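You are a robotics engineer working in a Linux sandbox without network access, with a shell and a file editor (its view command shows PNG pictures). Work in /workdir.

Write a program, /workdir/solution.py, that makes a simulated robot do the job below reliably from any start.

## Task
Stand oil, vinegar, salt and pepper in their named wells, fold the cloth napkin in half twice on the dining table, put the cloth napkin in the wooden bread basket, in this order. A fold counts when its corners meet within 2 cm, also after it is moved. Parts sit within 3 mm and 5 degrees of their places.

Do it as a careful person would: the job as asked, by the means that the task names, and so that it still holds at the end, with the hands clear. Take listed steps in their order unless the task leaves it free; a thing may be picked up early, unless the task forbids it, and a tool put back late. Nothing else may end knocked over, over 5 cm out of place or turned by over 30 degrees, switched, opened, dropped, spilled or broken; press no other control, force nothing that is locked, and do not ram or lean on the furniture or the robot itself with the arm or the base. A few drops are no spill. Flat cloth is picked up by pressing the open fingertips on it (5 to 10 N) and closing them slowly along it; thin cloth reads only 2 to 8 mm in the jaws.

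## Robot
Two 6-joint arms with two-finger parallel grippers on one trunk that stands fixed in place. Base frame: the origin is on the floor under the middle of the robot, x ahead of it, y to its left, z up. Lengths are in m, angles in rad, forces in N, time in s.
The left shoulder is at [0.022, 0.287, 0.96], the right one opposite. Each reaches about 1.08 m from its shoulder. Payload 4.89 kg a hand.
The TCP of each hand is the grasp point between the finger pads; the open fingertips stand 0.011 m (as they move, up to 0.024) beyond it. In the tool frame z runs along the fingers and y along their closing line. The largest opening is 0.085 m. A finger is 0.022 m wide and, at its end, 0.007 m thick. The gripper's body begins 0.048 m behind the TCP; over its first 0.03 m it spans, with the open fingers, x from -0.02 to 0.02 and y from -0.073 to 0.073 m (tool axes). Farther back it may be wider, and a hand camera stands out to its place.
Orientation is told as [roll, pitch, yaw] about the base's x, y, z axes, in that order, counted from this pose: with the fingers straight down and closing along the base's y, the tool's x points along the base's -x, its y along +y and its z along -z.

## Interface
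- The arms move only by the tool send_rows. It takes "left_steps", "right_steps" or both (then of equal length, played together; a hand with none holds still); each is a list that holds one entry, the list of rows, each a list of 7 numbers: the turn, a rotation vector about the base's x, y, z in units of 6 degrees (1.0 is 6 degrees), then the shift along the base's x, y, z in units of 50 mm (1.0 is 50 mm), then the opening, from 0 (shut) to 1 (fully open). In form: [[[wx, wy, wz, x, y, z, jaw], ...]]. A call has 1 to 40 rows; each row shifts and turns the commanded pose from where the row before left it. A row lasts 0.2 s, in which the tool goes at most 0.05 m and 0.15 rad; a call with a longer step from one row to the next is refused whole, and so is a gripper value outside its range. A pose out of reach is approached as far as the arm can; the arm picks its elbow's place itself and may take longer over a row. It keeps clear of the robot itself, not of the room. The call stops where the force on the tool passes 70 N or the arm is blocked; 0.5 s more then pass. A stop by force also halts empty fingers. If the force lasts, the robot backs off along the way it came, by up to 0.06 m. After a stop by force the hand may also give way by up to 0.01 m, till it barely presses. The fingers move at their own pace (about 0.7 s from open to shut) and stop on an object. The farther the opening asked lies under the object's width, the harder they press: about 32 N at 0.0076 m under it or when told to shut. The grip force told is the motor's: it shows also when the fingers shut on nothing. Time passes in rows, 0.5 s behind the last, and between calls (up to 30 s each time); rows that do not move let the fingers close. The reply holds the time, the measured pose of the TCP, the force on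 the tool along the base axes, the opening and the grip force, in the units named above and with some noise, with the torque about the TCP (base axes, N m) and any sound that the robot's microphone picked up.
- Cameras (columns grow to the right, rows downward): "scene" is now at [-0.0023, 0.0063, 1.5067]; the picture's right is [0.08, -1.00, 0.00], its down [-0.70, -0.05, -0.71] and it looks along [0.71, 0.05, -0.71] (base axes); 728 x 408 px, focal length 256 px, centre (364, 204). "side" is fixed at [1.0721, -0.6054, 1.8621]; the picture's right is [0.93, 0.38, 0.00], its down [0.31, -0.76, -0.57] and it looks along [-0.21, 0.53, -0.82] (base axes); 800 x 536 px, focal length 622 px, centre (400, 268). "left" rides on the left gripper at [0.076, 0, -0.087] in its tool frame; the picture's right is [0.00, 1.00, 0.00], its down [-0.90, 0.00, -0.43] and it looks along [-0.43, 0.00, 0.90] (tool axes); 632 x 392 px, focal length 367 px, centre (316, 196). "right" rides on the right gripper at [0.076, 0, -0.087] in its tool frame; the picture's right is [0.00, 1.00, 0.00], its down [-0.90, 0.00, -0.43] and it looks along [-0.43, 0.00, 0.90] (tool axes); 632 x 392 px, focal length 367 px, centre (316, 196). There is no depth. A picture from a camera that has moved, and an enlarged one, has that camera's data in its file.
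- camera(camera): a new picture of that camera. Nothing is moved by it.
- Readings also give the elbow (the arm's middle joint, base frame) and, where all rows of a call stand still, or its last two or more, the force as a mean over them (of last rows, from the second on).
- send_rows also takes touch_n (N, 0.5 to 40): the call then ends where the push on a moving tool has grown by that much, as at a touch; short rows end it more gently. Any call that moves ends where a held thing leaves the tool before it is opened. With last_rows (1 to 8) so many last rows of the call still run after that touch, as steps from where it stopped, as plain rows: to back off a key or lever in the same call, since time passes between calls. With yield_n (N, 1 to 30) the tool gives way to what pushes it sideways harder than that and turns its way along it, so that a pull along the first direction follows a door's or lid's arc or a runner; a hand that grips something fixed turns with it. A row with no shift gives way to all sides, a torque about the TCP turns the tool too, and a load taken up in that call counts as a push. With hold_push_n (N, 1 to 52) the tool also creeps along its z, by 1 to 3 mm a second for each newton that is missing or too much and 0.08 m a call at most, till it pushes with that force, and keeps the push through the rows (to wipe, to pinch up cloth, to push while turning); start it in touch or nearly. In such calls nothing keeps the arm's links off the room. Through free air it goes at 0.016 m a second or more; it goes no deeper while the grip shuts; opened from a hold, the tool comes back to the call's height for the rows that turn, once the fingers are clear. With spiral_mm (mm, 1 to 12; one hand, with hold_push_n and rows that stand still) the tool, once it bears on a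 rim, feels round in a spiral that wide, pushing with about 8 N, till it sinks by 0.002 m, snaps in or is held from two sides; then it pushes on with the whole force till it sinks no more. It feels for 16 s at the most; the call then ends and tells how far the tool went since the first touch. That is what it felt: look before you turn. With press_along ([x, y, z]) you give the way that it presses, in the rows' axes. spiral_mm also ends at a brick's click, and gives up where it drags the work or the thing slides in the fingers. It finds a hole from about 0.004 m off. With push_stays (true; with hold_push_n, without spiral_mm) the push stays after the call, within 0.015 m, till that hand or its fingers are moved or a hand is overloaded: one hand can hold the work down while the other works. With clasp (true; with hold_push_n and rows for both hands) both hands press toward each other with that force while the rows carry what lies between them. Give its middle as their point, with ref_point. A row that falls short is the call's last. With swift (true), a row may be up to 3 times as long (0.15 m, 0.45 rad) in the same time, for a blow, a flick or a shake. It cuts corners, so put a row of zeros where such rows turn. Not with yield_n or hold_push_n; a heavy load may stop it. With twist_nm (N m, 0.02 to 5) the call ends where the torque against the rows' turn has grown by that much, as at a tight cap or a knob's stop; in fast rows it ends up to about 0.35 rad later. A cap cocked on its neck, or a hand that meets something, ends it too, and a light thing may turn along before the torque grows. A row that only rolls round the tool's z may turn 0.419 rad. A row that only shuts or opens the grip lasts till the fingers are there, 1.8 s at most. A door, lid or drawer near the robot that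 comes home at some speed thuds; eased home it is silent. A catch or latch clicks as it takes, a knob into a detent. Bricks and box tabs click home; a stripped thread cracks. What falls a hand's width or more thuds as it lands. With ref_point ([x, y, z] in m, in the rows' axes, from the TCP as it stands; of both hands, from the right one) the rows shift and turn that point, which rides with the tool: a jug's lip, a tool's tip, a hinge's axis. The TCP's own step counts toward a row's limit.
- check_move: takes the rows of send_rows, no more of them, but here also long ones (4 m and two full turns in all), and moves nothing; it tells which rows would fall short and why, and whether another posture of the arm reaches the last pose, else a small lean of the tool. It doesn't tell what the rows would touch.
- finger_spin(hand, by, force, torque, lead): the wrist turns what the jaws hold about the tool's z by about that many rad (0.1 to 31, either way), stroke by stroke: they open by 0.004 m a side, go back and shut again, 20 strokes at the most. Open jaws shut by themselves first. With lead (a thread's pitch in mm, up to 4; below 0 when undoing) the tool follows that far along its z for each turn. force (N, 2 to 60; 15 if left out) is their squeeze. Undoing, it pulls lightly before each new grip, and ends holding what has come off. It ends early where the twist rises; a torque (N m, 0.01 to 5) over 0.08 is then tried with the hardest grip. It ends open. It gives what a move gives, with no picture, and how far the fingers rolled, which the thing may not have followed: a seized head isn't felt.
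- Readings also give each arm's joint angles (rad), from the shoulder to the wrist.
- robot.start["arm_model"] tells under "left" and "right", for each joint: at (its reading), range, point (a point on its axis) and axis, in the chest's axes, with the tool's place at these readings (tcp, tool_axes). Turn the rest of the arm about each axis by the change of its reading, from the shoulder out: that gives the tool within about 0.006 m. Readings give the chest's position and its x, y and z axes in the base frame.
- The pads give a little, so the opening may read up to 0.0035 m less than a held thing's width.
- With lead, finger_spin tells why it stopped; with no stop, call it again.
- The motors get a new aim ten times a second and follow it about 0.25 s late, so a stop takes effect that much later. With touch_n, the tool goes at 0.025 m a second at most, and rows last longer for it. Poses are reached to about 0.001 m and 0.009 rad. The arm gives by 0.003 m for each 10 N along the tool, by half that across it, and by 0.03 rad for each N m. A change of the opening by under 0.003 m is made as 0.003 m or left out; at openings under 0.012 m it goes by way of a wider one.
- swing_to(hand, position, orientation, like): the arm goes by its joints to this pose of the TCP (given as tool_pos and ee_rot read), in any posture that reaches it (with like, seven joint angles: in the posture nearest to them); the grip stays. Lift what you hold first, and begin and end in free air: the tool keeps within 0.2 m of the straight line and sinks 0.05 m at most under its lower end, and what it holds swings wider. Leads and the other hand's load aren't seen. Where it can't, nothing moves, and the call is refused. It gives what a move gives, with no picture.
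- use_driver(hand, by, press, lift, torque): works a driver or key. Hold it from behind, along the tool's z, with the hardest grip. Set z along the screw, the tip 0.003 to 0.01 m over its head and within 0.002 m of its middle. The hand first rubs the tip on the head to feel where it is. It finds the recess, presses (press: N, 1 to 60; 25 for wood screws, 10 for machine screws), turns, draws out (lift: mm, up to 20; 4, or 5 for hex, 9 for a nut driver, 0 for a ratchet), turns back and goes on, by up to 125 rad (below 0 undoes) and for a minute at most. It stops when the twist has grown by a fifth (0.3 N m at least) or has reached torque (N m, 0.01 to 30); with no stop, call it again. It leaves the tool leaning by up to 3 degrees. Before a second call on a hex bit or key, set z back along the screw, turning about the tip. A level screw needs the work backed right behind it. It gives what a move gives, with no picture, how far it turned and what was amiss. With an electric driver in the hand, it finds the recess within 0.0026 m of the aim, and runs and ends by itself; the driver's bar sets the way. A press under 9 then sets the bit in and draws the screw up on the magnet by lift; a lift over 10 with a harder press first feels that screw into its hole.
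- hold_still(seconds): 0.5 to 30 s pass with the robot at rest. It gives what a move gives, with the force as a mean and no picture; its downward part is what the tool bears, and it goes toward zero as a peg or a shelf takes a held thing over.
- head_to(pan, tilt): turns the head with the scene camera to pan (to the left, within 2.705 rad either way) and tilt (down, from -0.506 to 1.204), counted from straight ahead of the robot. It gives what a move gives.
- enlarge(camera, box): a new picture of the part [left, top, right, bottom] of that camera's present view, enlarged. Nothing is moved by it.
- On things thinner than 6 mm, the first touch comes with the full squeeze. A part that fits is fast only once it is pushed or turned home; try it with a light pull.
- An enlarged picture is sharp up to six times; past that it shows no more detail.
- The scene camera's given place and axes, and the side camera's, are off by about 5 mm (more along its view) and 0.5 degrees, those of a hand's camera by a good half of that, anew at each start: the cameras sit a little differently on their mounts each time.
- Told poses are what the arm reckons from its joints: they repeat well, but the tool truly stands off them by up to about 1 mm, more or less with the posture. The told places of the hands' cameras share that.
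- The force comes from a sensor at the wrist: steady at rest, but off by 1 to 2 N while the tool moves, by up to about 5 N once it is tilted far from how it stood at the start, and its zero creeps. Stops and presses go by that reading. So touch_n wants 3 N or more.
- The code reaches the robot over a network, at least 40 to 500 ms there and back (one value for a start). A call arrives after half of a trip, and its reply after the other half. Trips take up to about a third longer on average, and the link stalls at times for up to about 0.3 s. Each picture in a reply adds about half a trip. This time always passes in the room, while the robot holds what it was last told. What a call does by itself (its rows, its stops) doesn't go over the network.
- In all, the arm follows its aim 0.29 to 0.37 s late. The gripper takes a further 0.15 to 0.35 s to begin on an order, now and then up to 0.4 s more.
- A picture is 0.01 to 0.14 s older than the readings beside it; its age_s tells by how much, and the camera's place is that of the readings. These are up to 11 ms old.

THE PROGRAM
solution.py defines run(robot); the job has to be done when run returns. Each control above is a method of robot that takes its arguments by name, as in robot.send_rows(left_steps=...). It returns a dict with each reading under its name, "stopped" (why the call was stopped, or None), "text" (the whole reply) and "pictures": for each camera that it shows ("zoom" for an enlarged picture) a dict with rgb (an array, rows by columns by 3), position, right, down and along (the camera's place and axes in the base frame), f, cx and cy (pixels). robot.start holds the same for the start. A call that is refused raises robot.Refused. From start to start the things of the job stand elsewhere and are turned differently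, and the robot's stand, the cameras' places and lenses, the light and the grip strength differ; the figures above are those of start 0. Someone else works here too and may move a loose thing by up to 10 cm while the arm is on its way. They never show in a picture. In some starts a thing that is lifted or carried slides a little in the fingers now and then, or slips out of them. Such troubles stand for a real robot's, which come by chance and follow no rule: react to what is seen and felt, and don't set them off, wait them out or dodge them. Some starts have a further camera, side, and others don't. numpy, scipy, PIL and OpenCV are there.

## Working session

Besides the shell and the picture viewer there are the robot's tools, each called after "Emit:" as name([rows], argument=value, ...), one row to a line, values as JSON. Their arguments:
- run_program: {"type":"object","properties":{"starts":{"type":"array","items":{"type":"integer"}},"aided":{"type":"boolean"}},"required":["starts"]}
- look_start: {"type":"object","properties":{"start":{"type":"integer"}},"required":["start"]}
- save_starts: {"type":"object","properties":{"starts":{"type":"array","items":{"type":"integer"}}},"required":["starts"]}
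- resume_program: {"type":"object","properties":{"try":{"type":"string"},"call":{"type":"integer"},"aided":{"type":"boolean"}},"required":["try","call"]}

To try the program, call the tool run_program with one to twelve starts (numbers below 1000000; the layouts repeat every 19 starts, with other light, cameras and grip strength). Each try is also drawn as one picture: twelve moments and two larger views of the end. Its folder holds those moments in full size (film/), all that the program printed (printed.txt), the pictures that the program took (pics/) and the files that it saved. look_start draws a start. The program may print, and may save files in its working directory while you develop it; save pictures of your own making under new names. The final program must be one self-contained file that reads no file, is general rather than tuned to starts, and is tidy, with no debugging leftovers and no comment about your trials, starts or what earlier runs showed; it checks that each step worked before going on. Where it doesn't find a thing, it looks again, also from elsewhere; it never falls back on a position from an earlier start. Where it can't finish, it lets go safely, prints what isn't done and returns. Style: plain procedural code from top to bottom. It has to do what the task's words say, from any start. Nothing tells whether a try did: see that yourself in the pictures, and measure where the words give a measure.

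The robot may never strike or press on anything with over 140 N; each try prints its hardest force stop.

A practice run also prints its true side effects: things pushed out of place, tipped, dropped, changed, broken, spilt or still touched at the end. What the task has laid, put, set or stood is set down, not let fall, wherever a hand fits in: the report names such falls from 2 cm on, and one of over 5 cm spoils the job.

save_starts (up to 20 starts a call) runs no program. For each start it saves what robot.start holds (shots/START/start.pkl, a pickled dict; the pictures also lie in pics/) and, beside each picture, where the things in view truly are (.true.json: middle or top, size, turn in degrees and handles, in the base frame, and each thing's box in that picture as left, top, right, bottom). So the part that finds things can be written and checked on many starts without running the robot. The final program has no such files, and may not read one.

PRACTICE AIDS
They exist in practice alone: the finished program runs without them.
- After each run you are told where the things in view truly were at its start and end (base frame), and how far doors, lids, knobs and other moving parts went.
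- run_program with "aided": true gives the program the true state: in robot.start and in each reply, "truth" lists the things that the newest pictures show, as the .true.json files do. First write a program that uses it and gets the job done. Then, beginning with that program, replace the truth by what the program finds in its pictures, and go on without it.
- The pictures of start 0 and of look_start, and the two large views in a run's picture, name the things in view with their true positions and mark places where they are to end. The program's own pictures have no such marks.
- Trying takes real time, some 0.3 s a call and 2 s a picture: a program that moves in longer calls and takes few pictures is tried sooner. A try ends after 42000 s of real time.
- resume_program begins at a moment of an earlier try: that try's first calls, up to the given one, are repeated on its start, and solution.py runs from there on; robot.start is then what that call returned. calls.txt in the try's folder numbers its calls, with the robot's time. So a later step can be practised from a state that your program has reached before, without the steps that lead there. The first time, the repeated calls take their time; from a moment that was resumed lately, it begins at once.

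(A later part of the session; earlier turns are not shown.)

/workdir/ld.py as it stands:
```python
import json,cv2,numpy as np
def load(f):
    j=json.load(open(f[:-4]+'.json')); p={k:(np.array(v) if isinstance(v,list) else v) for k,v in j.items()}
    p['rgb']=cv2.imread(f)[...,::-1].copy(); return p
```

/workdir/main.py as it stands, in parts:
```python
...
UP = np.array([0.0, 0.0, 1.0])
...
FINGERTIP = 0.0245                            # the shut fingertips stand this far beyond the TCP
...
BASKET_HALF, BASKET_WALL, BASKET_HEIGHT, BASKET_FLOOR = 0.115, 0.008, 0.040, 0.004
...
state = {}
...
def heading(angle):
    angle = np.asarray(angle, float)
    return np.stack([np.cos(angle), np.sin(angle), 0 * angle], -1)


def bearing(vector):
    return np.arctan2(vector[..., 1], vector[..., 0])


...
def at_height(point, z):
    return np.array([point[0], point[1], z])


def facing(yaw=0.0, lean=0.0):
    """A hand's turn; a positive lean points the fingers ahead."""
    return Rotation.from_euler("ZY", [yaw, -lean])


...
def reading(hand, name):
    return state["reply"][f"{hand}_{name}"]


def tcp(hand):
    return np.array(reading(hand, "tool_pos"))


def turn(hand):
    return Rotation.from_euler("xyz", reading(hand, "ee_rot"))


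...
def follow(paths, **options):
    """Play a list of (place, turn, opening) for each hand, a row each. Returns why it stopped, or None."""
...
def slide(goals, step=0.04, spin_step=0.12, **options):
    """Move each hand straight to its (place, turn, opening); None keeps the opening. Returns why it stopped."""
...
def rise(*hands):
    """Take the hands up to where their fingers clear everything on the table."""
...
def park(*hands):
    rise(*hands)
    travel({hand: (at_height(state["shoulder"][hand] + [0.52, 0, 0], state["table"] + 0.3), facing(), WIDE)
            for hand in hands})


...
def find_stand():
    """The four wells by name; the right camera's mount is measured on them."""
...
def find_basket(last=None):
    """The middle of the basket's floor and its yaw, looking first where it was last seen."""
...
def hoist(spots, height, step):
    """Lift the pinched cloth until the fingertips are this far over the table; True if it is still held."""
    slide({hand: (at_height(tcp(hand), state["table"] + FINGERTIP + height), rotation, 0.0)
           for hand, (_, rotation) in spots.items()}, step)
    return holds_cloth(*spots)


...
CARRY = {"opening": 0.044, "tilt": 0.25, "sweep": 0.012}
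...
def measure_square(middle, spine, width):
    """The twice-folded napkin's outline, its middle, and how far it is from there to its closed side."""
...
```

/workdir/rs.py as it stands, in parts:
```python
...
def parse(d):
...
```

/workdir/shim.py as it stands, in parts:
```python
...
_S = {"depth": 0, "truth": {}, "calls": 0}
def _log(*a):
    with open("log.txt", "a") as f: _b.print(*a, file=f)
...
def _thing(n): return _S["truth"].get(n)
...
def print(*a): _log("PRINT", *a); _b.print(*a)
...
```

```bash
cd /workdir && cat > exp.py <<'EOF'
def _phase(tag, yaw):
    for cam in ("scene", "right"):
        _S["truth"].pop("cloth napkin", None)
        state["robot"].camera(camera=cam); o = _thing("cloth napkin")
        if o and "own_corners" in o: break
    else: return _log("PH", tag, "unseen")
    c = np.array(o["own_corners"]); ax = np.array([heading(yaw), heading(yaw + np.pi / 2), UP]); q = (c - c[1]) @ ax.T * 1000
    _log("PH", tag, " ".join("%d,%d,%d" % tuple(q[i].round()) for i in (0, 3, 2)), "FR", "%d,%d,%d" % tuple(((c[1] - tcp("left")) @ ax.T * 1000).round()), "top", o["top_z"], "w", reading("left", "grip_width"))
def _lay(end, rotation, direction, profile, sweep, yaw):
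    profile = np.array(profile)[::-1]
    def pose(before):
        height, tilt = (np.interp(before, profile[:, 0], profile[:, column]) for column in (1, 2))
        r = Rotation.from_rotvec(np.cross(UP, direction) * tilt) * rotation
        return end - direction * before + UP * height + r.apply(UP) * FINGERTIP, r, 0.0
    befores = [profile[-1, 0], *np.arange(0, profile[-1, 0], 0.012)[::-1]]
    slide({"left": pose(befores[0])}, 0.02, 0.08); _phase("over", yaw)
    follow({"left": [pose(b) for b in befores]}); _phase("laid", yaw)
    slope = np.sin(profile[0, 2])
    rows = [(0.003 * k, 0.004 * k * slope, 0.0085 * k) for k in (1, 2, 3)]
    rows += [(0.009 + sweep * k / 3, 0.012 * slope + 0.002 * k, 0.0255) for k in (1, 2, 3)]
    follow({"left": [(tcp("left") + direction * on + UP * up, turn("left"), width) for on, up, width in rows]})
    rise("left")
PROF = {"brush": lambda t: [(0.205, 0.17, 0), (0.195, 0.13, 0), (0.07, 0.058, 0), (0.035, 0.03, t / 2), (0, 0.012, t)],
        "steep": lambda t: [(0.16, 0.165, 0), (0.135, 0.12, 0), (0.05, 0.06, t / 2), (0, 0.012, t)]}
def stow_napkin(middle, spine, width, basket):
    middle = at_height(middle, state["table"]); C = CARRY
    floor, yaw = basket = find_basket(basket[0])
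    _, middle, half = measure_square(middle, spine, width)
    state["done"].append("second fold"); y0 = bearing(spine) - np.pi / 2; w = C["opening"]
    extra = -np.pi / 2 if C["mode"] == "along" else 0
    spot = middle + spine * (half - (0.013 if extra else w / 2 - C["out"])); rotation = facing(y0 + extra)
    for height, step in ((0.05, 0.04), (0.0035, 0.02)):
        slide({"left": (at_height(spot, state["table"] + FINGERTIP + height), rotation, w)}, step)
    drift = -spine * w / 2 * C["drift"]
    follow({"left": [(tcp("left") + drift * (1 - part), turn("left"), w * part) for part in (1, 1, 1, 1, 1, 0.85, 0.7, 0.55, 0.4, 0.25, 0.1, 0, 0, 0)]}, hold_push_n=7)
    _phase("pinched", y0)
    hoist({"left": (spot, rotation)}, 0.175, 0.025); _phase("hung", y0)
    spine = heading(yaw + np.pi / 2)
    _lay(at_height(floor + spine * (0.04 - C["drift"] * 0.01), state["table"] + BASKET_FLOOR), facing(yaw + extra), spine, PROF[C["lay"]](C["tilt"]), C["sweep"], yaw)
    measure_square(floor, spine, width)
    state["done"].append("napkin in the basket")
def _setup(n):
    global stand_bottles
    stand_bottles = lambda: (find_stand(), park("right"), {})[2]
    k = n % 12
    CARRY.update(out=0.004, lay=("brush", "steep")[k % 2], **[dict(mode="x", drift=0, opening=.044), dict(mode="x", drift=1, opening=.034), dict(mode="x", drift=1, opening=.026),
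         dict(mode="x", drift=0, opening=.03), dict(mode="along", drift=0, opening=.04), dict(mode="x", drift=1, opening=.044)][k // 2])
    _log("PAR", dict(CARRY=CARRY))
EOF
cat main.py shim.py exp.py > solution.py && python3 -c "import solution" && echo ok
cat > ph.py <<'EOF'
import sys,glob,rs,re
for d in sorted(glob.glob(f'runs/{sys.argv[1]}_*'),key=lambda d:int(d.split('start')[1])):
    r=rs.parse(d); L=open(d+'/log.txt').read().split('\n')
    print(r['start'],*[' '.join(map(str,v.values())) for v in (r['par'] or {}).values()])
    for l in L:
        if l.startswith('PH'): print('     ',l[3:])
EOF
```

```text
ok
```

Emit:
run_program(starts=[600,601,602,603,604,605,606,607,608,609,610,611], aided=true)

```text
start 600: the program ran to its end; ended at 162 s after 74 calls; force stops 0; side effects: none; picture: runs/019_start600/film.png
truly, at the start (base frame, m): oil cruet middle [0.925, -0.285, 0.816], turned 0.0 degrees; vinegar cruet middle [0.85, -0.195, 0.816], turned 0.0 degrees; salt cellar middle [0.925, -0.195, 0.803], turned 0.0 degrees; pepper pot middle [0.85, -0.285, 0.803], turned 0.0 degrees; cloth napkin middle [0.821, 0.051, 0.751], its own corners [[0.686, -0.125, 0.751], [0.985, -0.085, 0.751], [0.952, 0.217, 0.751], [0.651, 0.177, 0.751]], 100% lying open; dining table top [1.0, 0.05, 0.75], turned 0.0 degrees; wooden bread basket top [0.82, 0.366, 0.754], turned -85.0 degrees; cruet stand middle [0.72, -0.24, 0.779], turned -90.0 degrees; cruet board middle [0.8, -0.24, 0.758], turned -90.0 degrees
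truly, at the end (base frame, m): oil cruet middle [0.925, -0.285, 0.816], turned 0.0 degrees; vinegar cruet middle [0.85, -0.195, 0.816], turned 0.0 degrees; salt cellar middle [0.925, -0.195, 0.803], turned 0.0 degrees; pepper pot middle [0.85, -0.285, 0.803], turned 0.0 degrees; cloth napkin middle [0.824, 0.36, 0.758], its own corners [[0.899, 0.278, 0.763], [0.895, 0.287, 0.766], [0.894, 0.283, 0.755], [0.886, 0.295, 0.755]], 25% lying open; dining table top [1.0, 0.05, 0.75], turned 0.0 degrees; wooden bread basket top [0.82, 0.366, 0.754], turned -85.0 degrees; cruet stand middle [0.72, -0.24, 0.779], turned -90.0 degrees; wooden bread basket middle [0.82, 0.366, 0.77], turned -85.0 degrees; cruet board middle [0.8, -0.24, 0.758], turned -90.0 degrees
truly, parts that move: green mailer right front ear turns from 90 (shut) to 0 (open) degrees: -0 at the start, -0 to -0 on the way, -0 at the end; green mailer front wall turns from 90 (shut) to 0 (open) degrees: 0 at the start, 0 to 0 on the way, 0 at the end; green mailer left front ear turns from 90 (shut) to 0 (open) degrees: -0 at the start, -0 to -0 on the way, -0 at the end
Not done: oil, vinegar, salt, pepper

start 601: the program ran to its end; ended at 157 s after 74 calls; force stops 0; side effects: none; picture: runs/019_start601/film.png
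truly, at the start (base frame, m): oil cruet middle [0.925, -0.285, 0.816], turned 0.0 degrees; vinegar cruet middle [0.85, -0.195, 0.816], turned 0.0 degrees; salt cellar middle [0.925, -0.195, 0.803], turned 0.0 degrees; pepper pot middle [0.85, -0.285, 0.803], turned 0.0 degrees; cloth napkin middle [0.821, 0.051, 0.751], its own corners [[0.686, -0.125, 0.751], [0.985, -0.085, 0.751], [0.952, 0.217, 0.751], [0.651, 0.177, 0.751]], 100% lying open; dining table top [1.0, 0.05, 0.75], turned 0.0 degrees; wooden bread basket top [0.751, 0.364, 0.754], turned -91.0 degrees; cruet stand middle [0.72, -0.24, 0.779], turned -90.0 degrees; cruet board middle [0.8, -0.24, 0.758], turned -90.0 degrees; wooden bread basket middle [0.751, 0.364, 0.77], turned -91.0 degrees
truly, at the end (base frame, m): oil cruet middle [0.925, -0.285, 0.816], turned 0.0 degrees; vinegar cruet middle [0.85, -0.195, 0.816], turned 0.0 degrees; salt cellar middle [0.925, -0.195, 0.803], turned 0.0 degrees; pepper pot middle [0.85, -0.285, 0.803], turned 0.0 degrees; cloth napkin middle [0.757, 0.369, 0.758], its own corners [[0.83, 0.287, 0.755], [0.825, 0.291, 0.759], [0.821, 0.288, 0.755], [0.815, 0.289, 0.756]], 25% lying open; dining table top [1.0, 0.05, 0.75], turned 0.0 degrees; wooden bread basket top [0.751, 0.364, 0.754], turned -91.0 degrees; wooden bread basket middle [0.751, 0.364, 0.77], turned -91.0 degrees; cruet stand middle [0.72, -0.24, 0.779], turned -90.0 degrees; cruet board middle [0.8, -0.24, 0.758], turned -90.0 degrees
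truly, parts that move: green mailer right front ear turns from 90 (shut) to 0 (open) degrees: -0 at the start, -0 to -0 on the way, -0 at the end; green mailer front wall turns from 90 (shut) to 0 (open) degrees: 0 at the start, 0 to 0 on the way, 0 at the end; green mailer left front ear turns from 90 (shut) to 0 (open) degrees: -0 at the start, -0 to -0 on the way, -0 at the end
Not done: oil, vinegar, salt, pepper

start 602: the program ran to its end; ended at 153 s after 74 calls; force stops 0; side effects: none; picture: runs/019_start602/film.png
truly, at the start (base frame, m): oil cruet middle [0.925, -0.285, 0.816], turned 0.0 degrees; vinegar cruet middle [0.85, -0.195, 0.816], turned 0.0 degrees; salt cellar middle [0.925, -0.195, 0.803], turned 0.0 degrees; pepper pot middle [0.85, -0.285, 0.803], turned 0.0 degrees; cloth napkin middle [0.821, 0.051, 0.751], its own corners [[0.686, -0.125, 0.751], [0.985, -0.085, 0.751], [0.952, 0.217, 0.751], [0.651, 0.177, 0.751]], 100% lying open; dining table top [1.0, 0.05, 0.75], turned 0.0 degrees; wooden bread basket top [0.745, 0.385, 0.754], turned -87.0 degrees; cruet stand middle [0.72, -0.24, 0.779], turned -90.0 degrees; cruet board middle [0.8, -0.24, 0.758], turned -90.0 degrees
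truly, at the end (base frame, m): oil cruet middle [0.925, -0.285, 0.816], turned 0.0 degrees; vinegar cruet middle [0.85, -0.195, 0.816], turned 0.0 degrees; salt cellar middle [0.925, -0.195, 0.803], turned 0.0 degrees; pepper pot middle [0.85, -0.285, 0.803], turned 0.0 degrees; cloth napkin middle [0.755, 0.368, 0.757], its own corners [[0.829, 0.284, 0.755], [0.826, 0.294, 0.758], [0.825, 0.291, 0.755], [0.825, 0.296, 0.756]], 25% lying open; dining table top [1.0, 0.05, 0.75], turned 0.0 degrees; wooden bread basket top [0.745, 0.385, 0.754], turned -87.0 degrees; wooden bread basket middle [0.745, 0.385, 0.77], turned -87.0 degrees; cruet stand middle [0.72, -0.24, 0.779], turned -90.0 degrees; cruet board middle [0.8, -0.24, 0.758], turned -90.0 degrees
truly, parts that move: green mailer right front ear turns from 90 (shut) to 0 (open) degrees: -0 at the start, -0 to -0 on the way, -0 at the end; green mailer front wall turns from 90 (shut) to 0 (open) degrees: 0 at the start, 0 to 0 on the way, 0 at the end; green mailer left front ear turns from 90 (shut) to 0 (open) degrees: -0 at the start, -0 to -0 on the way, -0 at the end
Not done: oil, vinegar, salt, pepper

start 603: the program ran to its end; ended at 155 s after 74 calls; force stops 0; side effects: none; picture: runs/019_start603/film.png
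truly, at the start (base frame, m): oil cruet middle [0.925, -0.285, 0.816], turned 0.0 degrees; vinegar cruet middle [0.85, -0.195, 0.816], turned 0.0 degrees; salt cellar middle [0.925, -0.195, 0.803], turned 0.0 degrees; pepper pot middle [0.85, -0.285, 0.803], turned 0.0 degrees; cloth napkin middle [0.821, 0.051, 0.751], its own corners [[0.686, -0.125, 0.751], [0.985, -0.085, 0.751], [0.952, 0.217, 0.751], [0.651, 0.177, 0.751]], 100% lying open; dining table top [1.0, 0.05, 0.75], turned 0.0 degrees; wooden bread basket top [0.768, 0.347, 0.754], turned -93.0 degrees; wooden bread basket middle [0.768, 0.347, 0.77], turned -93.0 degrees; cruet stand middle [0.72, -0.24, 0.779], turned -90.0 degrees
truly, at the end (base frame, m): oil cruet middle [0.925, -0.285, 0.816], turned 0.0 degrees; vinegar cruet middle [0.85, -0.195, 0.816], turned 0.0 degrees; salt cellar middle [0.925, -0.195, 0.803], turned 0.0 degrees; pepper pot middle [0.85, -0.285, 0.803], turned 0.0 degrees; cloth napkin middle [0.774, 0.33, 0.758], its own corners [[0.843, 0.244, 0.755], [0.84, 0.251, 0.761], [0.841, 0.25, 0.755], [0.84, 0.254, 0.756]], 25% lying open; dining table top [1.0, 0.05, 0.75], turned 0.0 degrees; wooden bread basket top [0.768, 0.347, 0.754], turned -93.0 degrees; wooden bread basket middle [0.768, 0.347, 0.77], turned -93.0 degrees; cruet stand middle [0.72, -0.24, 0.779], turned -90.0 degrees; cruet board middle [0.8, -0.24, 0.758], turned -90.0 degrees
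truly, parts that move: green mailer right front ear turns from 90 (shut) to 0 (open) degrees: -0 at the start, -0 to -0 on the way, -0 at the end; green mailer front wall turns from 90 (shut) to 0 (open) degrees: 0 at the start, 0 to 0 on the way, 0 at the end; green mailer left front ear turns from 90 (shut) to 0 (open) degrees: -0 at the start, -0 to -0 on the way, -0 at the end
Not done: oil, vinegar, salt, pepper

start 604: the program ran to its end; ended at 136 s after 74 calls; force stops 0; side effects: none; picture: runs/019_start604/film.png
truly, at the start (base frame, m): oil cruet middle [0.925, -0.285, 0.816], turned 0.0 degrees; vinegar cruet middle [0.85, -0.195, 0.816], turned 0.0 degrees; salt cellar middle [0.925, -0.195, 0.803], turned 0.0 degrees; pepper pot middle [0.85, -0.285, 0.803], turned 0.0 degrees; cloth napkin middle [0.821, 0.051, 0.751], its own corners [[0.686, -0.125, 0.751], [0.985, -0.085, 0.751], [0.952, 0.217, 0.751], [0.651, 0.177, 0.751]], 100% lying open; dining table top [1.0, 0.05, 0.75], turned 0.0 degrees; wooden bread basket top [0.797, 0.402, 0.754], turned -113.0 degrees; cruet stand middle [0.72, -0.24, 0.779], turned -90.0 degrees; cruet board middle [0.8, -0.24, 0.758], turned -90.0 degrees
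truly, at the end (base frame, m): oil cruet middle [0.925, -0.285, 0.816], turned 0.0 degrees; vinegar cruet middle [0.85, -0.195, 0.816], turned 0.0 degrees; salt cellar middle [0.925, -0.195, 0.803], turned 0.0 degrees; pepper pot middle [0.85, -0.285, 0.803], turned 0.0 degrees; cloth napkin middle [0.796, 0.374, 0.757], its own corners [[0.839, 0.272, 0.761], [0.842, 0.283, 0.762], [0.831, 0.276, 0.755], [0.829, 0.278, 0.755]], 27% lying open; dining table top [1.0, 0.05, 0.75], turned 0.0 degrees; wooden bread basket top [0.797, 0.402, 0.754], turned -113.0 degrees; cruet stand middle [0.72, -0.24, 0.779], turned -90.0 degrees; wooden bread basket middle [0.797, 0.402, 0.77], turned -113.0 degrees; cruet board middle [0.8, -0.24, 0.758], turned -90.0 degrees
truly, parts that move: green mailer right front ear turns from 90 (shut) to 0 (open) degrees: -0 at the start, -0 to -0 on the way, -0 at the end; green mailer front wall turns from 90 (shut) to 0 (open) degrees: 0 at the start, 0 to 0 on the way, 0 at the end; green mailer left front ear turns from 90 (shut) to 0 (open) degrees: -0 at the start, -0 to -0 on the way, -0 at the end
Not done: oil, vinegar, salt, pepper

start 605: the program ran to its end; ended at 174 s after 92 calls; force stops 0; side effects: none; picture: runs/019_start605/film.png
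truly, at the start (base frame, m): oil cruet middle [0.925, -0.285, 0.816], turned 0.0 degrees; vinegar cruet middle [0.85, -0.195, 0.816], turned 0.0 degrees; salt cellar middle [0.925, -0.195, 0.803], turned 0.0 degrees; pepper pot middle [0.85, -0.285, 0.803], turned 0.0 degrees; cloth napkin middle [0.821, 0.051, 0.751], its own corners [[0.686, -0.125, 0.751], [0.985, -0.085, 0.751], [0.951, 0.217, 0.751], [0.651, 0.177, 0.751]], 100% lying open; dining table top [1.0, 0.05, 0.75], turned 0.0 degrees; wooden bread basket top [0.787, 0.354, 0.754], turned -113.0 degrees; cruet stand middle [0.72, -0.24, 0.779], turned -90.0 degrees; cruet board middle [0.8, -0.24, 0.758], turned -90.0 degrees
truly, at the end (base frame, m): oil cruet middle [0.925, -0.285, 0.816], turned 0.0 degrees; vinegar cruet middle [0.85, -0.195, 0.816], turned 0.0 degrees; salt cellar middle [0.925, -0.195, 0.803], turned 0.0 degrees; pepper pot middle [0.85, -0.285, 0.803], turned 0.0 degrees; cloth napkin middle [0.792, 0.364, 0.757], its own corners [[0.822, 0.26, 0.755], [0.821, 0.266, 0.759], [0.826, 0.263, 0.755], [0.828, 0.27, 0.756]], 27% lying open; dining table top [1.0, 0.05, 0.75], turned 0.0 degrees; wooden bread basket top [0.796, 0.389, 0.754], turned -112.0 degrees; cruet stand middle [0.72, -0.24, 0.779], turned -90.0 degrees; wooden bread basket middle [0.796, 0.389, 0.77], turned -112.0 degrees; cruet board middle [0.8, -0.24, 0.758], turned -90.0 degrees
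truly, parts that move: green mailer left front ear turns from 90 (shut) to 0 (open) degrees: -0 at the start, -0 to -0 on the way, -0 at the end; green mailer front wall turns from 90 (shut) to 0 (open) degrees: 0 at the start, 0 to 0 on the way, 0 at the end; green mailer right front ear turns from 90 (shut) to 0 (open) degrees: -0 at the start, -0 to -0 on the way, -0 at the end
Not done: oil, vinegar, salt, pepper

start 606: the program ran to its end; ended at 135 s after 74 calls; force stops 0; side effects: none; picture: runs/019_start606/film.png
truly, at the start (base frame, m): oil cruet middle [0.925, -0.285, 0.816], turned 0.0 degrees; vinegar cruet middle [0.85, -0.195, 0.816], turned 0.0 degrees; salt cellar middle [0.925, -0.195, 0.803], turned 0.0 degrees; pepper pot middle [0.85, -0.285, 0.803], turned 0.0 degrees; cloth napkin middle [0.821, 0.051, 0.751], its own corners [[0.686, -0.125, 0.751], [0.985, -0.085, 0.751], [0.952, 0.217, 0.751], [0.651, 0.177, 0.751]], 100% lying open; dining table top [1.0, 0.05, 0.75], turned 0.0 degrees; wooden bread basket top [0.799, 0.374, 0.754], turned -114.0 degrees; cruet stand middle [0.72, -0.24, 0.779], turned -90.0 degrees; cruet board middle [0.8, -0.24, 0.758], turned -90.0 degrees; wooden bread basket middle [0.799, 0.374, 0.77], turned -114.0 degrees
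truly, at the end (base frame, m): oil cruet middle [0.925, -0.285, 0.816], turned 0.0 degrees; vinegar cruet middle [0.85, -0.195, 0.816], turned 0.0 degrees; salt cellar middle [0.925, -0.195, 0.803], turned 0.0 degrees; pepper pot middle [0.85, -0.285, 0.803], turned 0.0 degrees; cloth napkin middle [0.792, 0.359, 0.757], its own corners [[0.816, 0.255, 0.756], [0.812, 0.267, 0.759], [0.827, 0.255, 0.755], [0.819, 0.255, 0.755]], 28% lying open; dining table top [1.0, 0.05, 0.75], turned 0.0 degrees; wooden bread basket top [0.799, 0.374, 0.754], turned -114.0 degrees; cruet stand middle [0.72, -0.24, 0.779], turned -90.0 degrees; wooden bread basket middle [0.799, 0.374, 0.77], turned -114.0 degrees; cruet board middle [0.8, -0.24, 0.758], turned -90.0 degrees
truly, parts that move: green mailer right front ear turns from 90 (shut) to 0 (open) degrees: -0 at the start, -0 to -0 on the way, -0 at the end; green mailer front wall turns from 90 (shut) to 0 (open) degrees: 0 at the start, 0 to 0 on the way, 0 at the end; green mailer left front ear turns from 90 (shut) to 0 (open) degrees: -0 at the start, -0 to -0 on the way, -0 at the end
Not done: oil, vinegar, salt, pepper

start 607: the program ran to its end; ended at 166 s after 74 calls; force stops 0; side effects: none; picture: runs/019_start607/film.png
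truly, at the start (base frame, m): oil cruet middle [0.925, -0.285, 0.816], turned 0.0 degrees; vinegar cruet middle [0.85, -0.195, 0.816], turned 0.0 degrees; salt cellar middle [0.925, -0.195, 0.803], turned 0.0 degrees; pepper pot middle [0.85, -0.285, 0.803], turned 0.0 degrees; cloth napkin middle [0.821, 0.051, 0.751], its own corners [[0.686, -0.125, 0.751], [0.985, -0.085, 0.751], [0.952, 0.217, 0.751], [0.651, 0.177, 0.751]], 100% lying open; dining table top [1.0, 0.05, 0.75], turned 0.0 degrees; wooden bread basket top [0.755, 0.343, 0.754], turned -97.0 degrees; cruet stand middle [0.72, -0.24, 0.779], turned -90.0 degrees; cruet board middle [0.8, -0.24, 0.758], turned -90.0 degrees
truly, at the end (base frame, m): oil cruet middle [0.925, -0.285, 0.816], turned 0.0 degrees; vinegar cruet middle [0.85, -0.195, 0.816], turned 0.0 degrees; salt cellar middle [0.925, -0.195, 0.803], turned 0.0 degrees; pepper pot middle [0.85, -0.285, 0.803], turned 0.0 degrees; cloth napkin middle [0.757, 0.322, 0.757], its own corners [[0.821, 0.234, 0.755], [0.822, 0.246, 0.76], [0.814, 0.232, 0.755], [0.812, 0.234, 0.756]], 27% lying open; dining table top [1.0, 0.05, 0.75], turned 0.0 degrees; wooden bread basket top [0.755, 0.343, 0.754], turned -97.0 degrees; wooden bread basket middle [0.755, 0.343, 0.77], turned -97.0 degrees; cruet stand middle [0.72, -0.24, 0.779], turned -90.0 degrees; cruet board middle [0.8, -0.24, 0.758], turned -90.0 degrees
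truly, parts that move: green mailer right front ear turns from 90 (shut) to 0 (open) degrees: -0 at the start, -0 to -0 on the way, -0 at the end; green mailer front wall turns from 90 (shut) to 0 (open) degrees: 0 at the start, 0 to 0 on the way, 0 at the end; green mailer left front ear turns from 90 (shut) to 0 (open) degrees: -0 at the start, -0 to -0 on the way, -0 at the end
Not done: oil, vinegar, salt, pepper

start 608: the program ran to its end; ended at 153 s after 74 calls; force stops 0; side effects: none; picture: runs/019_start608/film.png
truly, at the start (base frame, m): oil cruet middle [0.925, -0.285, 0.816], turned 0.0 degrees; vinegar cruet middle [0.85, -0.195, 0.816], turned 0.0 degrees; salt cellar middle [0.925, -0.195, 0.803], turned 0.0 degrees; pepper pot middle [0.85, -0.285, 0.803], turned 0.0 degrees; cloth napkin middle [0.821, 0.051, 0.751], its own corners [[0.686, -0.125, 0.751], [0.985, -0.085, 0.751], [0.952, 0.217, 0.751], [0.651, 0.177, 0.751]], 100% lying open; dining table top [1.0, 0.05, 0.75], turned 0.0 degrees; wooden bread basket top [0.824, 0.378, 0.754], turned -54.0 degrees; cruet stand middle [0.72, -0.24, 0.779], turned -90.0 degrees; cruet board middle [0.8, -0.24, 0.758], turned -90.0 degrees
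truly, at the end (base frame, m): oil cruet middle [0.925, -0.285, 0.816], turned 0.0 degrees; vinegar cruet middle [0.85, -0.195, 0.816], turned 0.0 degrees; salt cellar middle [0.925, -0.195, 0.803], turned 0.0 degrees; pepper pot middle [0.85, -0.285, 0.803], turned 0.0 degrees; cloth napkin middle [0.837, 0.362, 0.763], its own corners [[0.943, 0.365, 0.755], [0.936, 0.371, 0.756], [0.895, 0.297, 0.755], [0.937, 0.358, 0.754]], 22% lying open; dining table top [1.0, 0.05, 0.75], turned 0.0 degrees; wooden bread basket top [0.824, 0.378, 0.754], turned -54.0 degrees; cruet stand middle [0.72, -0.24, 0.779], turned -90.0 degrees; wooden bread basket middle [0.824, 0.378, 0.77], turned -54.0 degrees; cruet board middle [0.8, -0.24, 0.758], turned -90.0 degrees
truly, parts that move: green mailer right front ear turns from 90 (shut) to 0 (open) degrees: -0 at the start, -0 to -0 on the way, -0 at the end; green mailer front wall turns from 90 (shut) to 0 (open) degrees: 0 at the start, 0 to 0 on the way, 0 at the end; green mailer left front ear turns from 90 (shut) to 0 (open) degrees: -0 at the start, -0 to -0 on the way, -0 at the end
Not done: oil, vinegar, salt, pepper

start 609: the program ran to its end; ended at 141 s after 75 calls; force stops 0; side effects: none; picture: runs/019_start609/film.png
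truly, at the start (base frame, m): oil cruet middle [0.925, -0.285, 0.816], turned 0.0 degrees; vinegar cruet middle [0.85, -0.195, 0.816], turned 0.0 degrees; salt cellar middle [0.925, -0.195, 0.803], turned 0.0 degrees; pepper pot middle [0.85, -0.285, 0.803], turned 0.0 degrees; cloth napkin middle [0.821, 0.051, 0.751], its own corners [[0.686, -0.125, 0.751], [0.985, -0.085, 0.751], [0.952, 0.217, 0.751], [0.651, 0.177, 0.751]], 100% lying open; dining table top [1.0, 0.05, 0.75], turned 0.0 degrees; wooden bread basket top [0.828, 0.387, 0.754], turned -104.0 degrees; cruet stand middle [0.72, -0.24, 0.779], turned -90.0 degrees; cruet board middle [0.8, -0.24, 0.758], turned -90.0 degrees
truly, at the end (base frame, m): oil cruet middle [0.925, -0.285, 0.816], turned 0.0 degrees; vinegar cruet middle [0.85, -0.195, 0.816], turned 0.0 degrees; salt cellar middle [0.925, -0.195, 0.803], turned 0.0 degrees; pepper pot middle [0.85, -0.285, 0.803], turned 0.0 degrees; cloth napkin middle [0.828, 0.363, 0.764], its own corners [[0.837, 0.273, 0.763], [0.852, 0.281, 0.756], [0.802, 0.289, 0.755], [0.825, 0.286, 0.758]], 16% lying open; dining table top [1.0, 0.05, 0.75], turned 0.0 degrees; wooden bread basket top [0.828, 0.387, 0.754], turned -104.0 degrees; cruet stand middle [0.72, -0.24, 0.779], turned -90.0 degrees; wooden bread basket middle [0.828, 0.387, 0.77], turned -104.0 degrees; cruet board middle [0.8, -0.24, 0.758], turned -90.0 degrees
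truly, parts that move: green mailer right front ear turns from 90 (shut) to 0 (open) degrees: -0 at the start, -0 to -0 on the way, -0 at the end; green mailer front wall turns from 90 (shut) to 0 (open) degrees: 0 at the start, 0 to 0 on the way, 0 at the end; green mailer left front ear turns from 90 (shut) to 0 (open) degrees: -0 at the start, -0 to -0 on the way, -0 at the end
Stopped: the napkin does not lie folded to a quarter.
Not done: oil, vinegar, salt, pepper, napkin in the basket

start 610: the program ran to its end; ended at 162 s after 74 calls; force stops 0; side effects: none; picture: runs/019_start610/film.png
truly, at the start (base frame, m): oil cruet middle [0.925, -0.285, 0.816], turned 0.0 degrees; vinegar cruet middle [0.85, -0.195, 0.816], turned 0.0 degrees; salt cellar middle [0.925, -0.195, 0.803], turned 0.0 degrees; pepper pot middle [0.85, -0.285, 0.803], turned 0.0 degrees; cloth napkin middle [0.821, 0.051, 0.751], its own corners [[0.686, -0.125, 0.751], [0.985, -0.085, 0.751], [0.952, 0.217, 0.751], [0.651, 0.177, 0.751]], 100% lying open; dining table top [1.0, 0.05, 0.75], turned 0.0 degrees; wooden bread basket top [0.8, 0.367, 0.754], turned -72.0 degrees; cruet stand middle [0.72, -0.24, 0.779], turned -90.0 degrees; cruet board middle [0.8, -0.24, 0.758], turned -90.0 degrees
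truly, at the end (base frame, m): oil cruet middle [0.925, -0.285, 0.816], turned 0.0 degrees; vinegar cruet middle [0.85, -0.195, 0.816], turned 0.0 degrees; salt cellar middle [0.925, -0.195, 0.803], turned 0.0 degrees; pepper pot middle [0.85, -0.285, 0.803], turned 0.0 degrees; cloth napkin middle [0.813, 0.352, 0.758], its own corners [[0.907, 0.301, 0.759], [0.901, 0.308, 0.763], [0.91, 0.298, 0.755], [0.901, 0.307, 0.755]], 27% lying open; dining table top [1.0, 0.05, 0.75], turned 0.0 degrees; wooden bread basket top [0.8, 0.367, 0.754], turned -72.0 degrees; cruet stand middle [0.72, -0.24, 0.779], turned -90.0 degrees; wooden bread basket middle [0.8, 0.367, 0.77], turned -72.0 degrees; cruet board middle [0.8, -0.24, 0.758], turned -90.0 degrees
truly, parts that move: green mailer right front ear turns from 90 (shut) to 0 (open) degrees: -0 at the start, -0 to -0 on the way, -0 at the end; green mailer front wall turns from 90 (shut) to 0 (open) degrees: 0 at the start, 0 to 0 on the way, 0 at the end; green mailer left front ear turns from 90 (shut) to 0 (open) degrees: -0 at the start, -0 to -0 on the way, -0 at the end
Not done: oil, vinegar, salt, pepper

start 611: the program ran to its end; ended at 145 s after 74 calls; force stops 0; side effects: none; picture: runs/019_start611/film.png
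truly, at the start (base frame, m): oil cruet middle [0.925, -0.285, 0.816], turned 0.0 degrees; vinegar cruet middle [0.85, -0.195, 0.816], turned 0.0 degrees; salt cellar middle [0.925, -0.195, 0.803], turned 0.0 degrees; pepper pot middle [0.85, -0.285, 0.803], turned 0.0 degrees; cloth napkin middle [0.821, 0.051, 0.751], its own corners [[0.686, -0.125, 0.751], [0.985, -0.085, 0.751], [0.952, 0.217, 0.751], [0.651, 0.177, 0.751]], 100% lying open; dining table top [1.0, 0.05, 0.75], turned 0.0 degrees; wooden bread basket top [0.808, 0.389, 0.754], turned -73.0 degrees; cruet stand middle [0.72, -0.24, 0.779], turned -90.0 degrees; cruet board middle [0.8, -0.24, 0.758], turned -90.0 degrees
truly, at the end (base frame, m): oil cruet middle [0.925, -0.285, 0.816], turned 0.0 degrees; vinegar cruet middle [0.85, -0.195, 0.816], turned 0.0 degrees; salt cellar middle [0.925, -0.195, 0.803], turned 0.0 degrees; pepper pot middle [0.85, -0.285, 0.803], turned 0.0 degrees; cloth napkin middle [0.812, 0.383, 0.758], its own corners [[0.9, 0.319, 0.755], [0.896, 0.326, 0.759], [0.899, 0.326, 0.755], [0.897, 0.33, 0.756]], 25% lying open; dining table top [1.0, 0.05, 0.75], turned 0.0 degrees; wooden bread basket top [0.808, 0.389, 0.754], turned -73.0 degrees; cruet stand middle [0.72, -0.24, 0.779], turned -90.0 degrees; wooden bread basket middle [0.808, 0.389, 0.77], turned -73.0 degrees; cruet board middle [0.8, -0.24, 0.758], turned -90.0 degrees
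truly, parts that move: green mailer right front ear turns from 90 (shut) to 0 (open) degrees: -0 at the start, -0 to -0 on the way, -0 at the end; green mailer front wall turns from 90 (shut) to 0 (open) degrees: 0 at the start, 0 to 0 on the way, 0 at the end; green mailer left front ear turns from 90 (shut) to 0 (open) degrees: -0 at the start, -0 to -0 on the way, -0 at the end
Not done: oil, vinegar, salt, pepper
```

```bash
cd /workdir && python3 rs.py 019 && python3 ph.py 019 && python3 tops.py 019 23 6
```

```text
 600 t0l0m0s0p0 |1 2,-5 -2,-5 ^13 |2 2,-7 -14,6 -4,6 ^18 M21 |3 3,-9 -8,9 -1,-4 ^31 M21 | p2.2/2.2 h2.2/2.2 p2.5 r2.5 h2.5 h6.5 | Not done: oil, vinegar, salt, pepper 1543
 601 t0l0m0s0p0 |1 3,-4 -2,-4 ^15 |2 8,-2 -8,0 2,7 ^24 M16 |3 5,-4 -10,-2 -4,-3 ^31 M15 | p2.2/2.2 h2.2/2.2 p6.5 r2.5 h2.5 h2.9 | Not done: oil, vinegar, salt, pepper 1603
 602 t0l0m0s0p0 |1 2,-4 0,-4 ^17 |2 3,-6 2,7 2,44 ^21 M50 |3 2,-10 -1,2 -1,-3 ^25 M13 | p1.9/1.5 h1.9/1.5 p6.1 r2.3 h2.3 h3.4 | Not done: oil, vinegar, salt, pepper 1481
 603 t0l0m0s0p0 |1 3,-4 -1,-5 ^12 |2 1,-6 -1,6 4,20 ^22 M26 |3 3,-7 0,3 1,-1 ^26 M10 | p2.0/2.0 h2.0/2.0 p6.7 r2.3 h2.3 h3.2 | Not done: oil, vinegar, salt, pepper 1472
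 604 t0l0m0s0p0 |1 2,-4 -2,-5 ^11 |2 1,-12 -14,16 2,24 ^32 M36 |3 2,-11 -10,-10 -7,-11 ^26 M14 | p2.0/2.0 h2.0/2.0 p5.9 r2.3 h2.3 h2.3 | Not done: oil, vinegar, salt, pepper 1336
 605 t0l0m0s0p1 |1 2,-5 -1,-5 ^13 |2 6,-4 2,11 7,20 ^21 M24 |3 3,-5 5,6 6,-1 ^21 M12 | p2.0/2.0 h2.0/2.0 p6.7 r2.3 h2.3 h2.9 | Not done: oil, vinegar, salt, pepper 1617
 606 t0l0m0s0p0 |1 1,-5 0,-5 ^13 |2 1,-10 1,3 11,10 ^22 M22 |3 9,-9 11,-8 19,-5 ^24 M19 | p1.9/1.9 h1.9/1.9 p2.4 r2.4 h2.4 h2.4 | Not done: oil, vinegar, salt, pepper 1285
 607 t0l0m0s0p0 |1 3,-4 0,-4 ^14 |2 3,-5 1,6 5,9 ^20 M14 |3 0,-12 -8,-13 -6,-15 ^22 M16 | p2.0/2.0 h2.0/2.0 p6.2 r2.3 h2.3 h2.3 | Not done: oil, vinegar, salt, pepper 1618
 608 t0l0m0s0p0 |1 3,-4 -1,-5 ^13 |2 1,-8 -6,-8 3,-2 ^21 M11 |3 2,-9 -7,-11 -77,-35 ^39 M85 | p2.1/2.1 h2.1/2.1 p6.7 r2.7 h2.7 h2.7 | Not done: oil, vinegar, salt, pepper 1691
 609 t0l0m0s0p0 |1 2,-4 -1,-4 ^16 |2 5,-4 -9,-1 -1,3 ^26 M14 | p1.6/1.6 h1.6/1.6 p2.4 r2.4 h2.4 h3.6 | Stopped: the napkin does not lie folded to a quarter. Not done: oil, v 1399
 610 t0l0m0s0p0 |1 2,-4 -2,-4 ^23 |2 4,-4 0,7 6,8 ^19 M13 |3 4,-9 0,-1 5,-12 ^28 M13 | p2.0/2.0 h2.0/2.0 p6.7 r2.5 h2.5 h6.7 | Not done: oil, vinegar, salt, pepper 1462
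 611 t0l0m0s0p0 |1 3,-4 -1,-4 ^14 |2 3,-6 4,7 8,8 ^20 M15 |3 2,-8 2,4 3,-1 ^29 M11 | p2.9/2.0 h2.0/2.0 p2.9 r2.3 h2.3 h3.2 | Not done: oil, vinegar, salt, pepper 1391
600 0.044 0.25 0.012 0.004 brush x 0
      pinched 2,-9,-4 -14,4,-9 -4,4,-9 FR 68,-118,-16 top 0.773 w 0.0065
      hung 7,5,-10 -3,14,8 4,19,-5 FR 54,-9,-152 top 0.943 w 0.0065
      over 7,4,-10 -1,14,8 6,17,-5 FR 53,-8,-152 top 0.946 w 0.0065
      laid 3,-9,-3 -9,7,-10 -1,-5,-10 FR 64,-128,-25 top 0.788 w 0.0065
601 0.044 0.25 0.012 0.004 steep x 0
      pinched 6,-4,-4 -10,-2,-4 -1,4,-4 FR 66,-118,-21 top 0.775 w 0.004
      hung 8,4,-4 -4,12,-4 -1,12,-8 FR 69,-17,-138 top 0.946 w 0.0029
      over 9,3,-5 -1,14,-4 1,13,-9 FR 65,-31,-137 top 0.944 w 0.0029
      laid 5,-4,-4 -10,-3,-3 -4,-4,-4 FR 72,-119,-31 top 0.789 w 0.0029
602 0.034 0.25 0.012 0.004 brush x 1
      pinched 3,-6,-1 3,7,-1 3,46,-1 FR 70,-124,-24 top 0.774 w 0.0034
      hung 7,10,-9 9,18,6 2,19,-2 FR 67,-15,-152 top 0.938 w 0.0034
      over 6,9,-9 7,14,4 2,17,-2 FR 69,-20,-151 top 0.941 w 0.0034
      laid 3,-10,-3 0,2,-2 0,-3,-3 FR 73,-131,-33 top 0.791 w 0.003
603 0.034 0.25 0.012 0.004 steep x 1
      pinched 2,-6,-5 0,6,-5 5,17,-5 FR 70,-123,-20 top 0.771 w 0.0032
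      hung 4,18,-6 1,18,4 -14,31,-8 FR 66,-14,-151 top 0.94 w 0.0032
      over 2,19,-5 0,18,6 -7,19,-5 FR 65,-5,-151 top 0.937 w 0.0032
      laid 3,-7,-6 0,3,-5 1,-1,-6 FR 75,-129,-30 top 0.784 w 0.0032
604 0.026 0.25 0.012 0.004 brush x 1
      pinched -2,-14,-7 -13,15,-11 2,21,-10 FR 68,-127,-15 top 0.773 w 0.0023
      hung 11,20,-15 10,47,-2 12,49,-11 FR 59,-51,-146 top 0.94 w 0.0023
      over 20,20,-13 16,46,1 20,47,-9 FR 53,-49,-148 top 0.943 w 0.0023
      laid 2,-12,-1 -10,-12,-7 -8,-13,-7 FR 86,-128,-28 top 0.807 w 0.0023
605 0.026 0.25 0.012 0.004 steep x 1
      pinched 3,-4,-3 1,10,-3 6,19,-3 FR 66,-134,-22 top 0.778 w 0.0032
      hung 6,21,-9 5,26,0 7,29,-7 FR 58,-22,-160 top 0.944 w 0.0029
      over 8,24,-9 8,36,0 10,36,-7 FR 56,-35,-160 top 0.941 w 0.0023
      laid 4,-6,1 5,5,-5 6,-2,-6 FR 65,-141,-29 top 0.789 w 0.0023
606 0.03 0.25 0.012 0.004 brush x 0
      pinched 0,-13,-4 1,-1,-4 11,6,-4 FR 66,-129,-22 top 0.777 w 0.0065
      hung 16,0,-16 22,12,-13 29,24,-10 FR 40,-15,-162 top 0.938 w 0.0024
      over 18,2,-15 21,18,-12 30,24,-9 FR 39,-10,-163 top 0.941 w 0.0024
      laid 10,-12,-3 13,-10,-4 20,-8,-4 FR 49,-141,-31 top 0.781 w 0.0024
607 0.03 0.25 0.012 0.004 steep x 0
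      pinched 1,-13,-4 -2,-2,-4 2,1,-4 FR 71,-128,-21 top 0.776 w 0.0023
      hung 15,16,-10 6,19,-13 5,28,-14 FR 58,-5,-159 top 0.936 w 0.0023
      over 10,5,-12 3,6,-15 6,7,-15 FR 59,-7,-158 top 0.932 w 0.0023
      laid 1,-14,-5 -8,-16,-4 -6,-17,-5 FR 75,-133,-31 top 0.788 w 0.0023
608 0.04 0.25 0.012 0.004 brush along 0
      pinched 1,-8,-5 -6,-9,-6 2,-3,-6 FR 71,-124,-20 top 0.775 w 0.0057
      hung -3,-2,-10 -7,-6,-16 -9,-1,-21 FR 41,-18,-132 top 0.936 w 0.0027
      over -3,-3,-11 -6,-7,-17 -13,-2,-22 FR 46,-18,-131 top 0.94 w 0.0027
      laid 2,-10,-1 -6,-13,-2 -75,-37,0 FR 84,-114,-34 top 0.788 w 0.0027
609 0.04 0.25 0.012 0.004 steep along 0
      pinched 4,-4,-6 -11,-3,-6 -3,2,-6 FR 74,-130,-19 top 0.777 w 0.0036
      hung -6,-5,-14 -6,-11,-4 -12,-5,-9 FR 48,-15,-144 top 0.936 w 0.0036
      over -4,-5,-15 -7,-11,-5 -13,-5,-11 FR 51,-19,-143 top 0.934 w 0.0036
      laid -14,-11,7 -28,-2,2 -50,-5,-1 FR 46,-145,-35 top 0.786 w 0.0036
610 0.044 0.25 0.012 0.004 brush x 1
      pinched 4,-4,-6 1,8,-6 6,8,-6 FR 66,-118,-20 top 0.776 w 0.0073
      hung 8,9,-8 0,24,2 13,36,-15 FR 61,-13,-148 top 0.943 w 0.0067
      over 7,16,-7 1,25,3 15,31,-14 FR 63,-12,-148 top 0.946 w 0.0067
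      laid 4,-9,-4 0,-2,-7 6,-15,-7 FR 75,-123,-29 top 0.789 w 0.0067
611 0.044 0.25 0.012 0.004 steep x 1
      pinched 2,-5,-4 4,8,-4 8,9,-4 FR 65,-118,-21 top 0.775 w 0.0055
      hung 3,9,-9 4,11,1 0,11,-8 FR 56,-8,-146 top 0.945 w 0.0032
      over 3,10,-8 4,11,1 0,10,-7 FR 56,-5,-146 top 0.941 w 0.0032
      laid 2,-8,-4 3,2,-3 3,-2,-4 FR 64,-121,-32 top 0.789 w 0.0032
```

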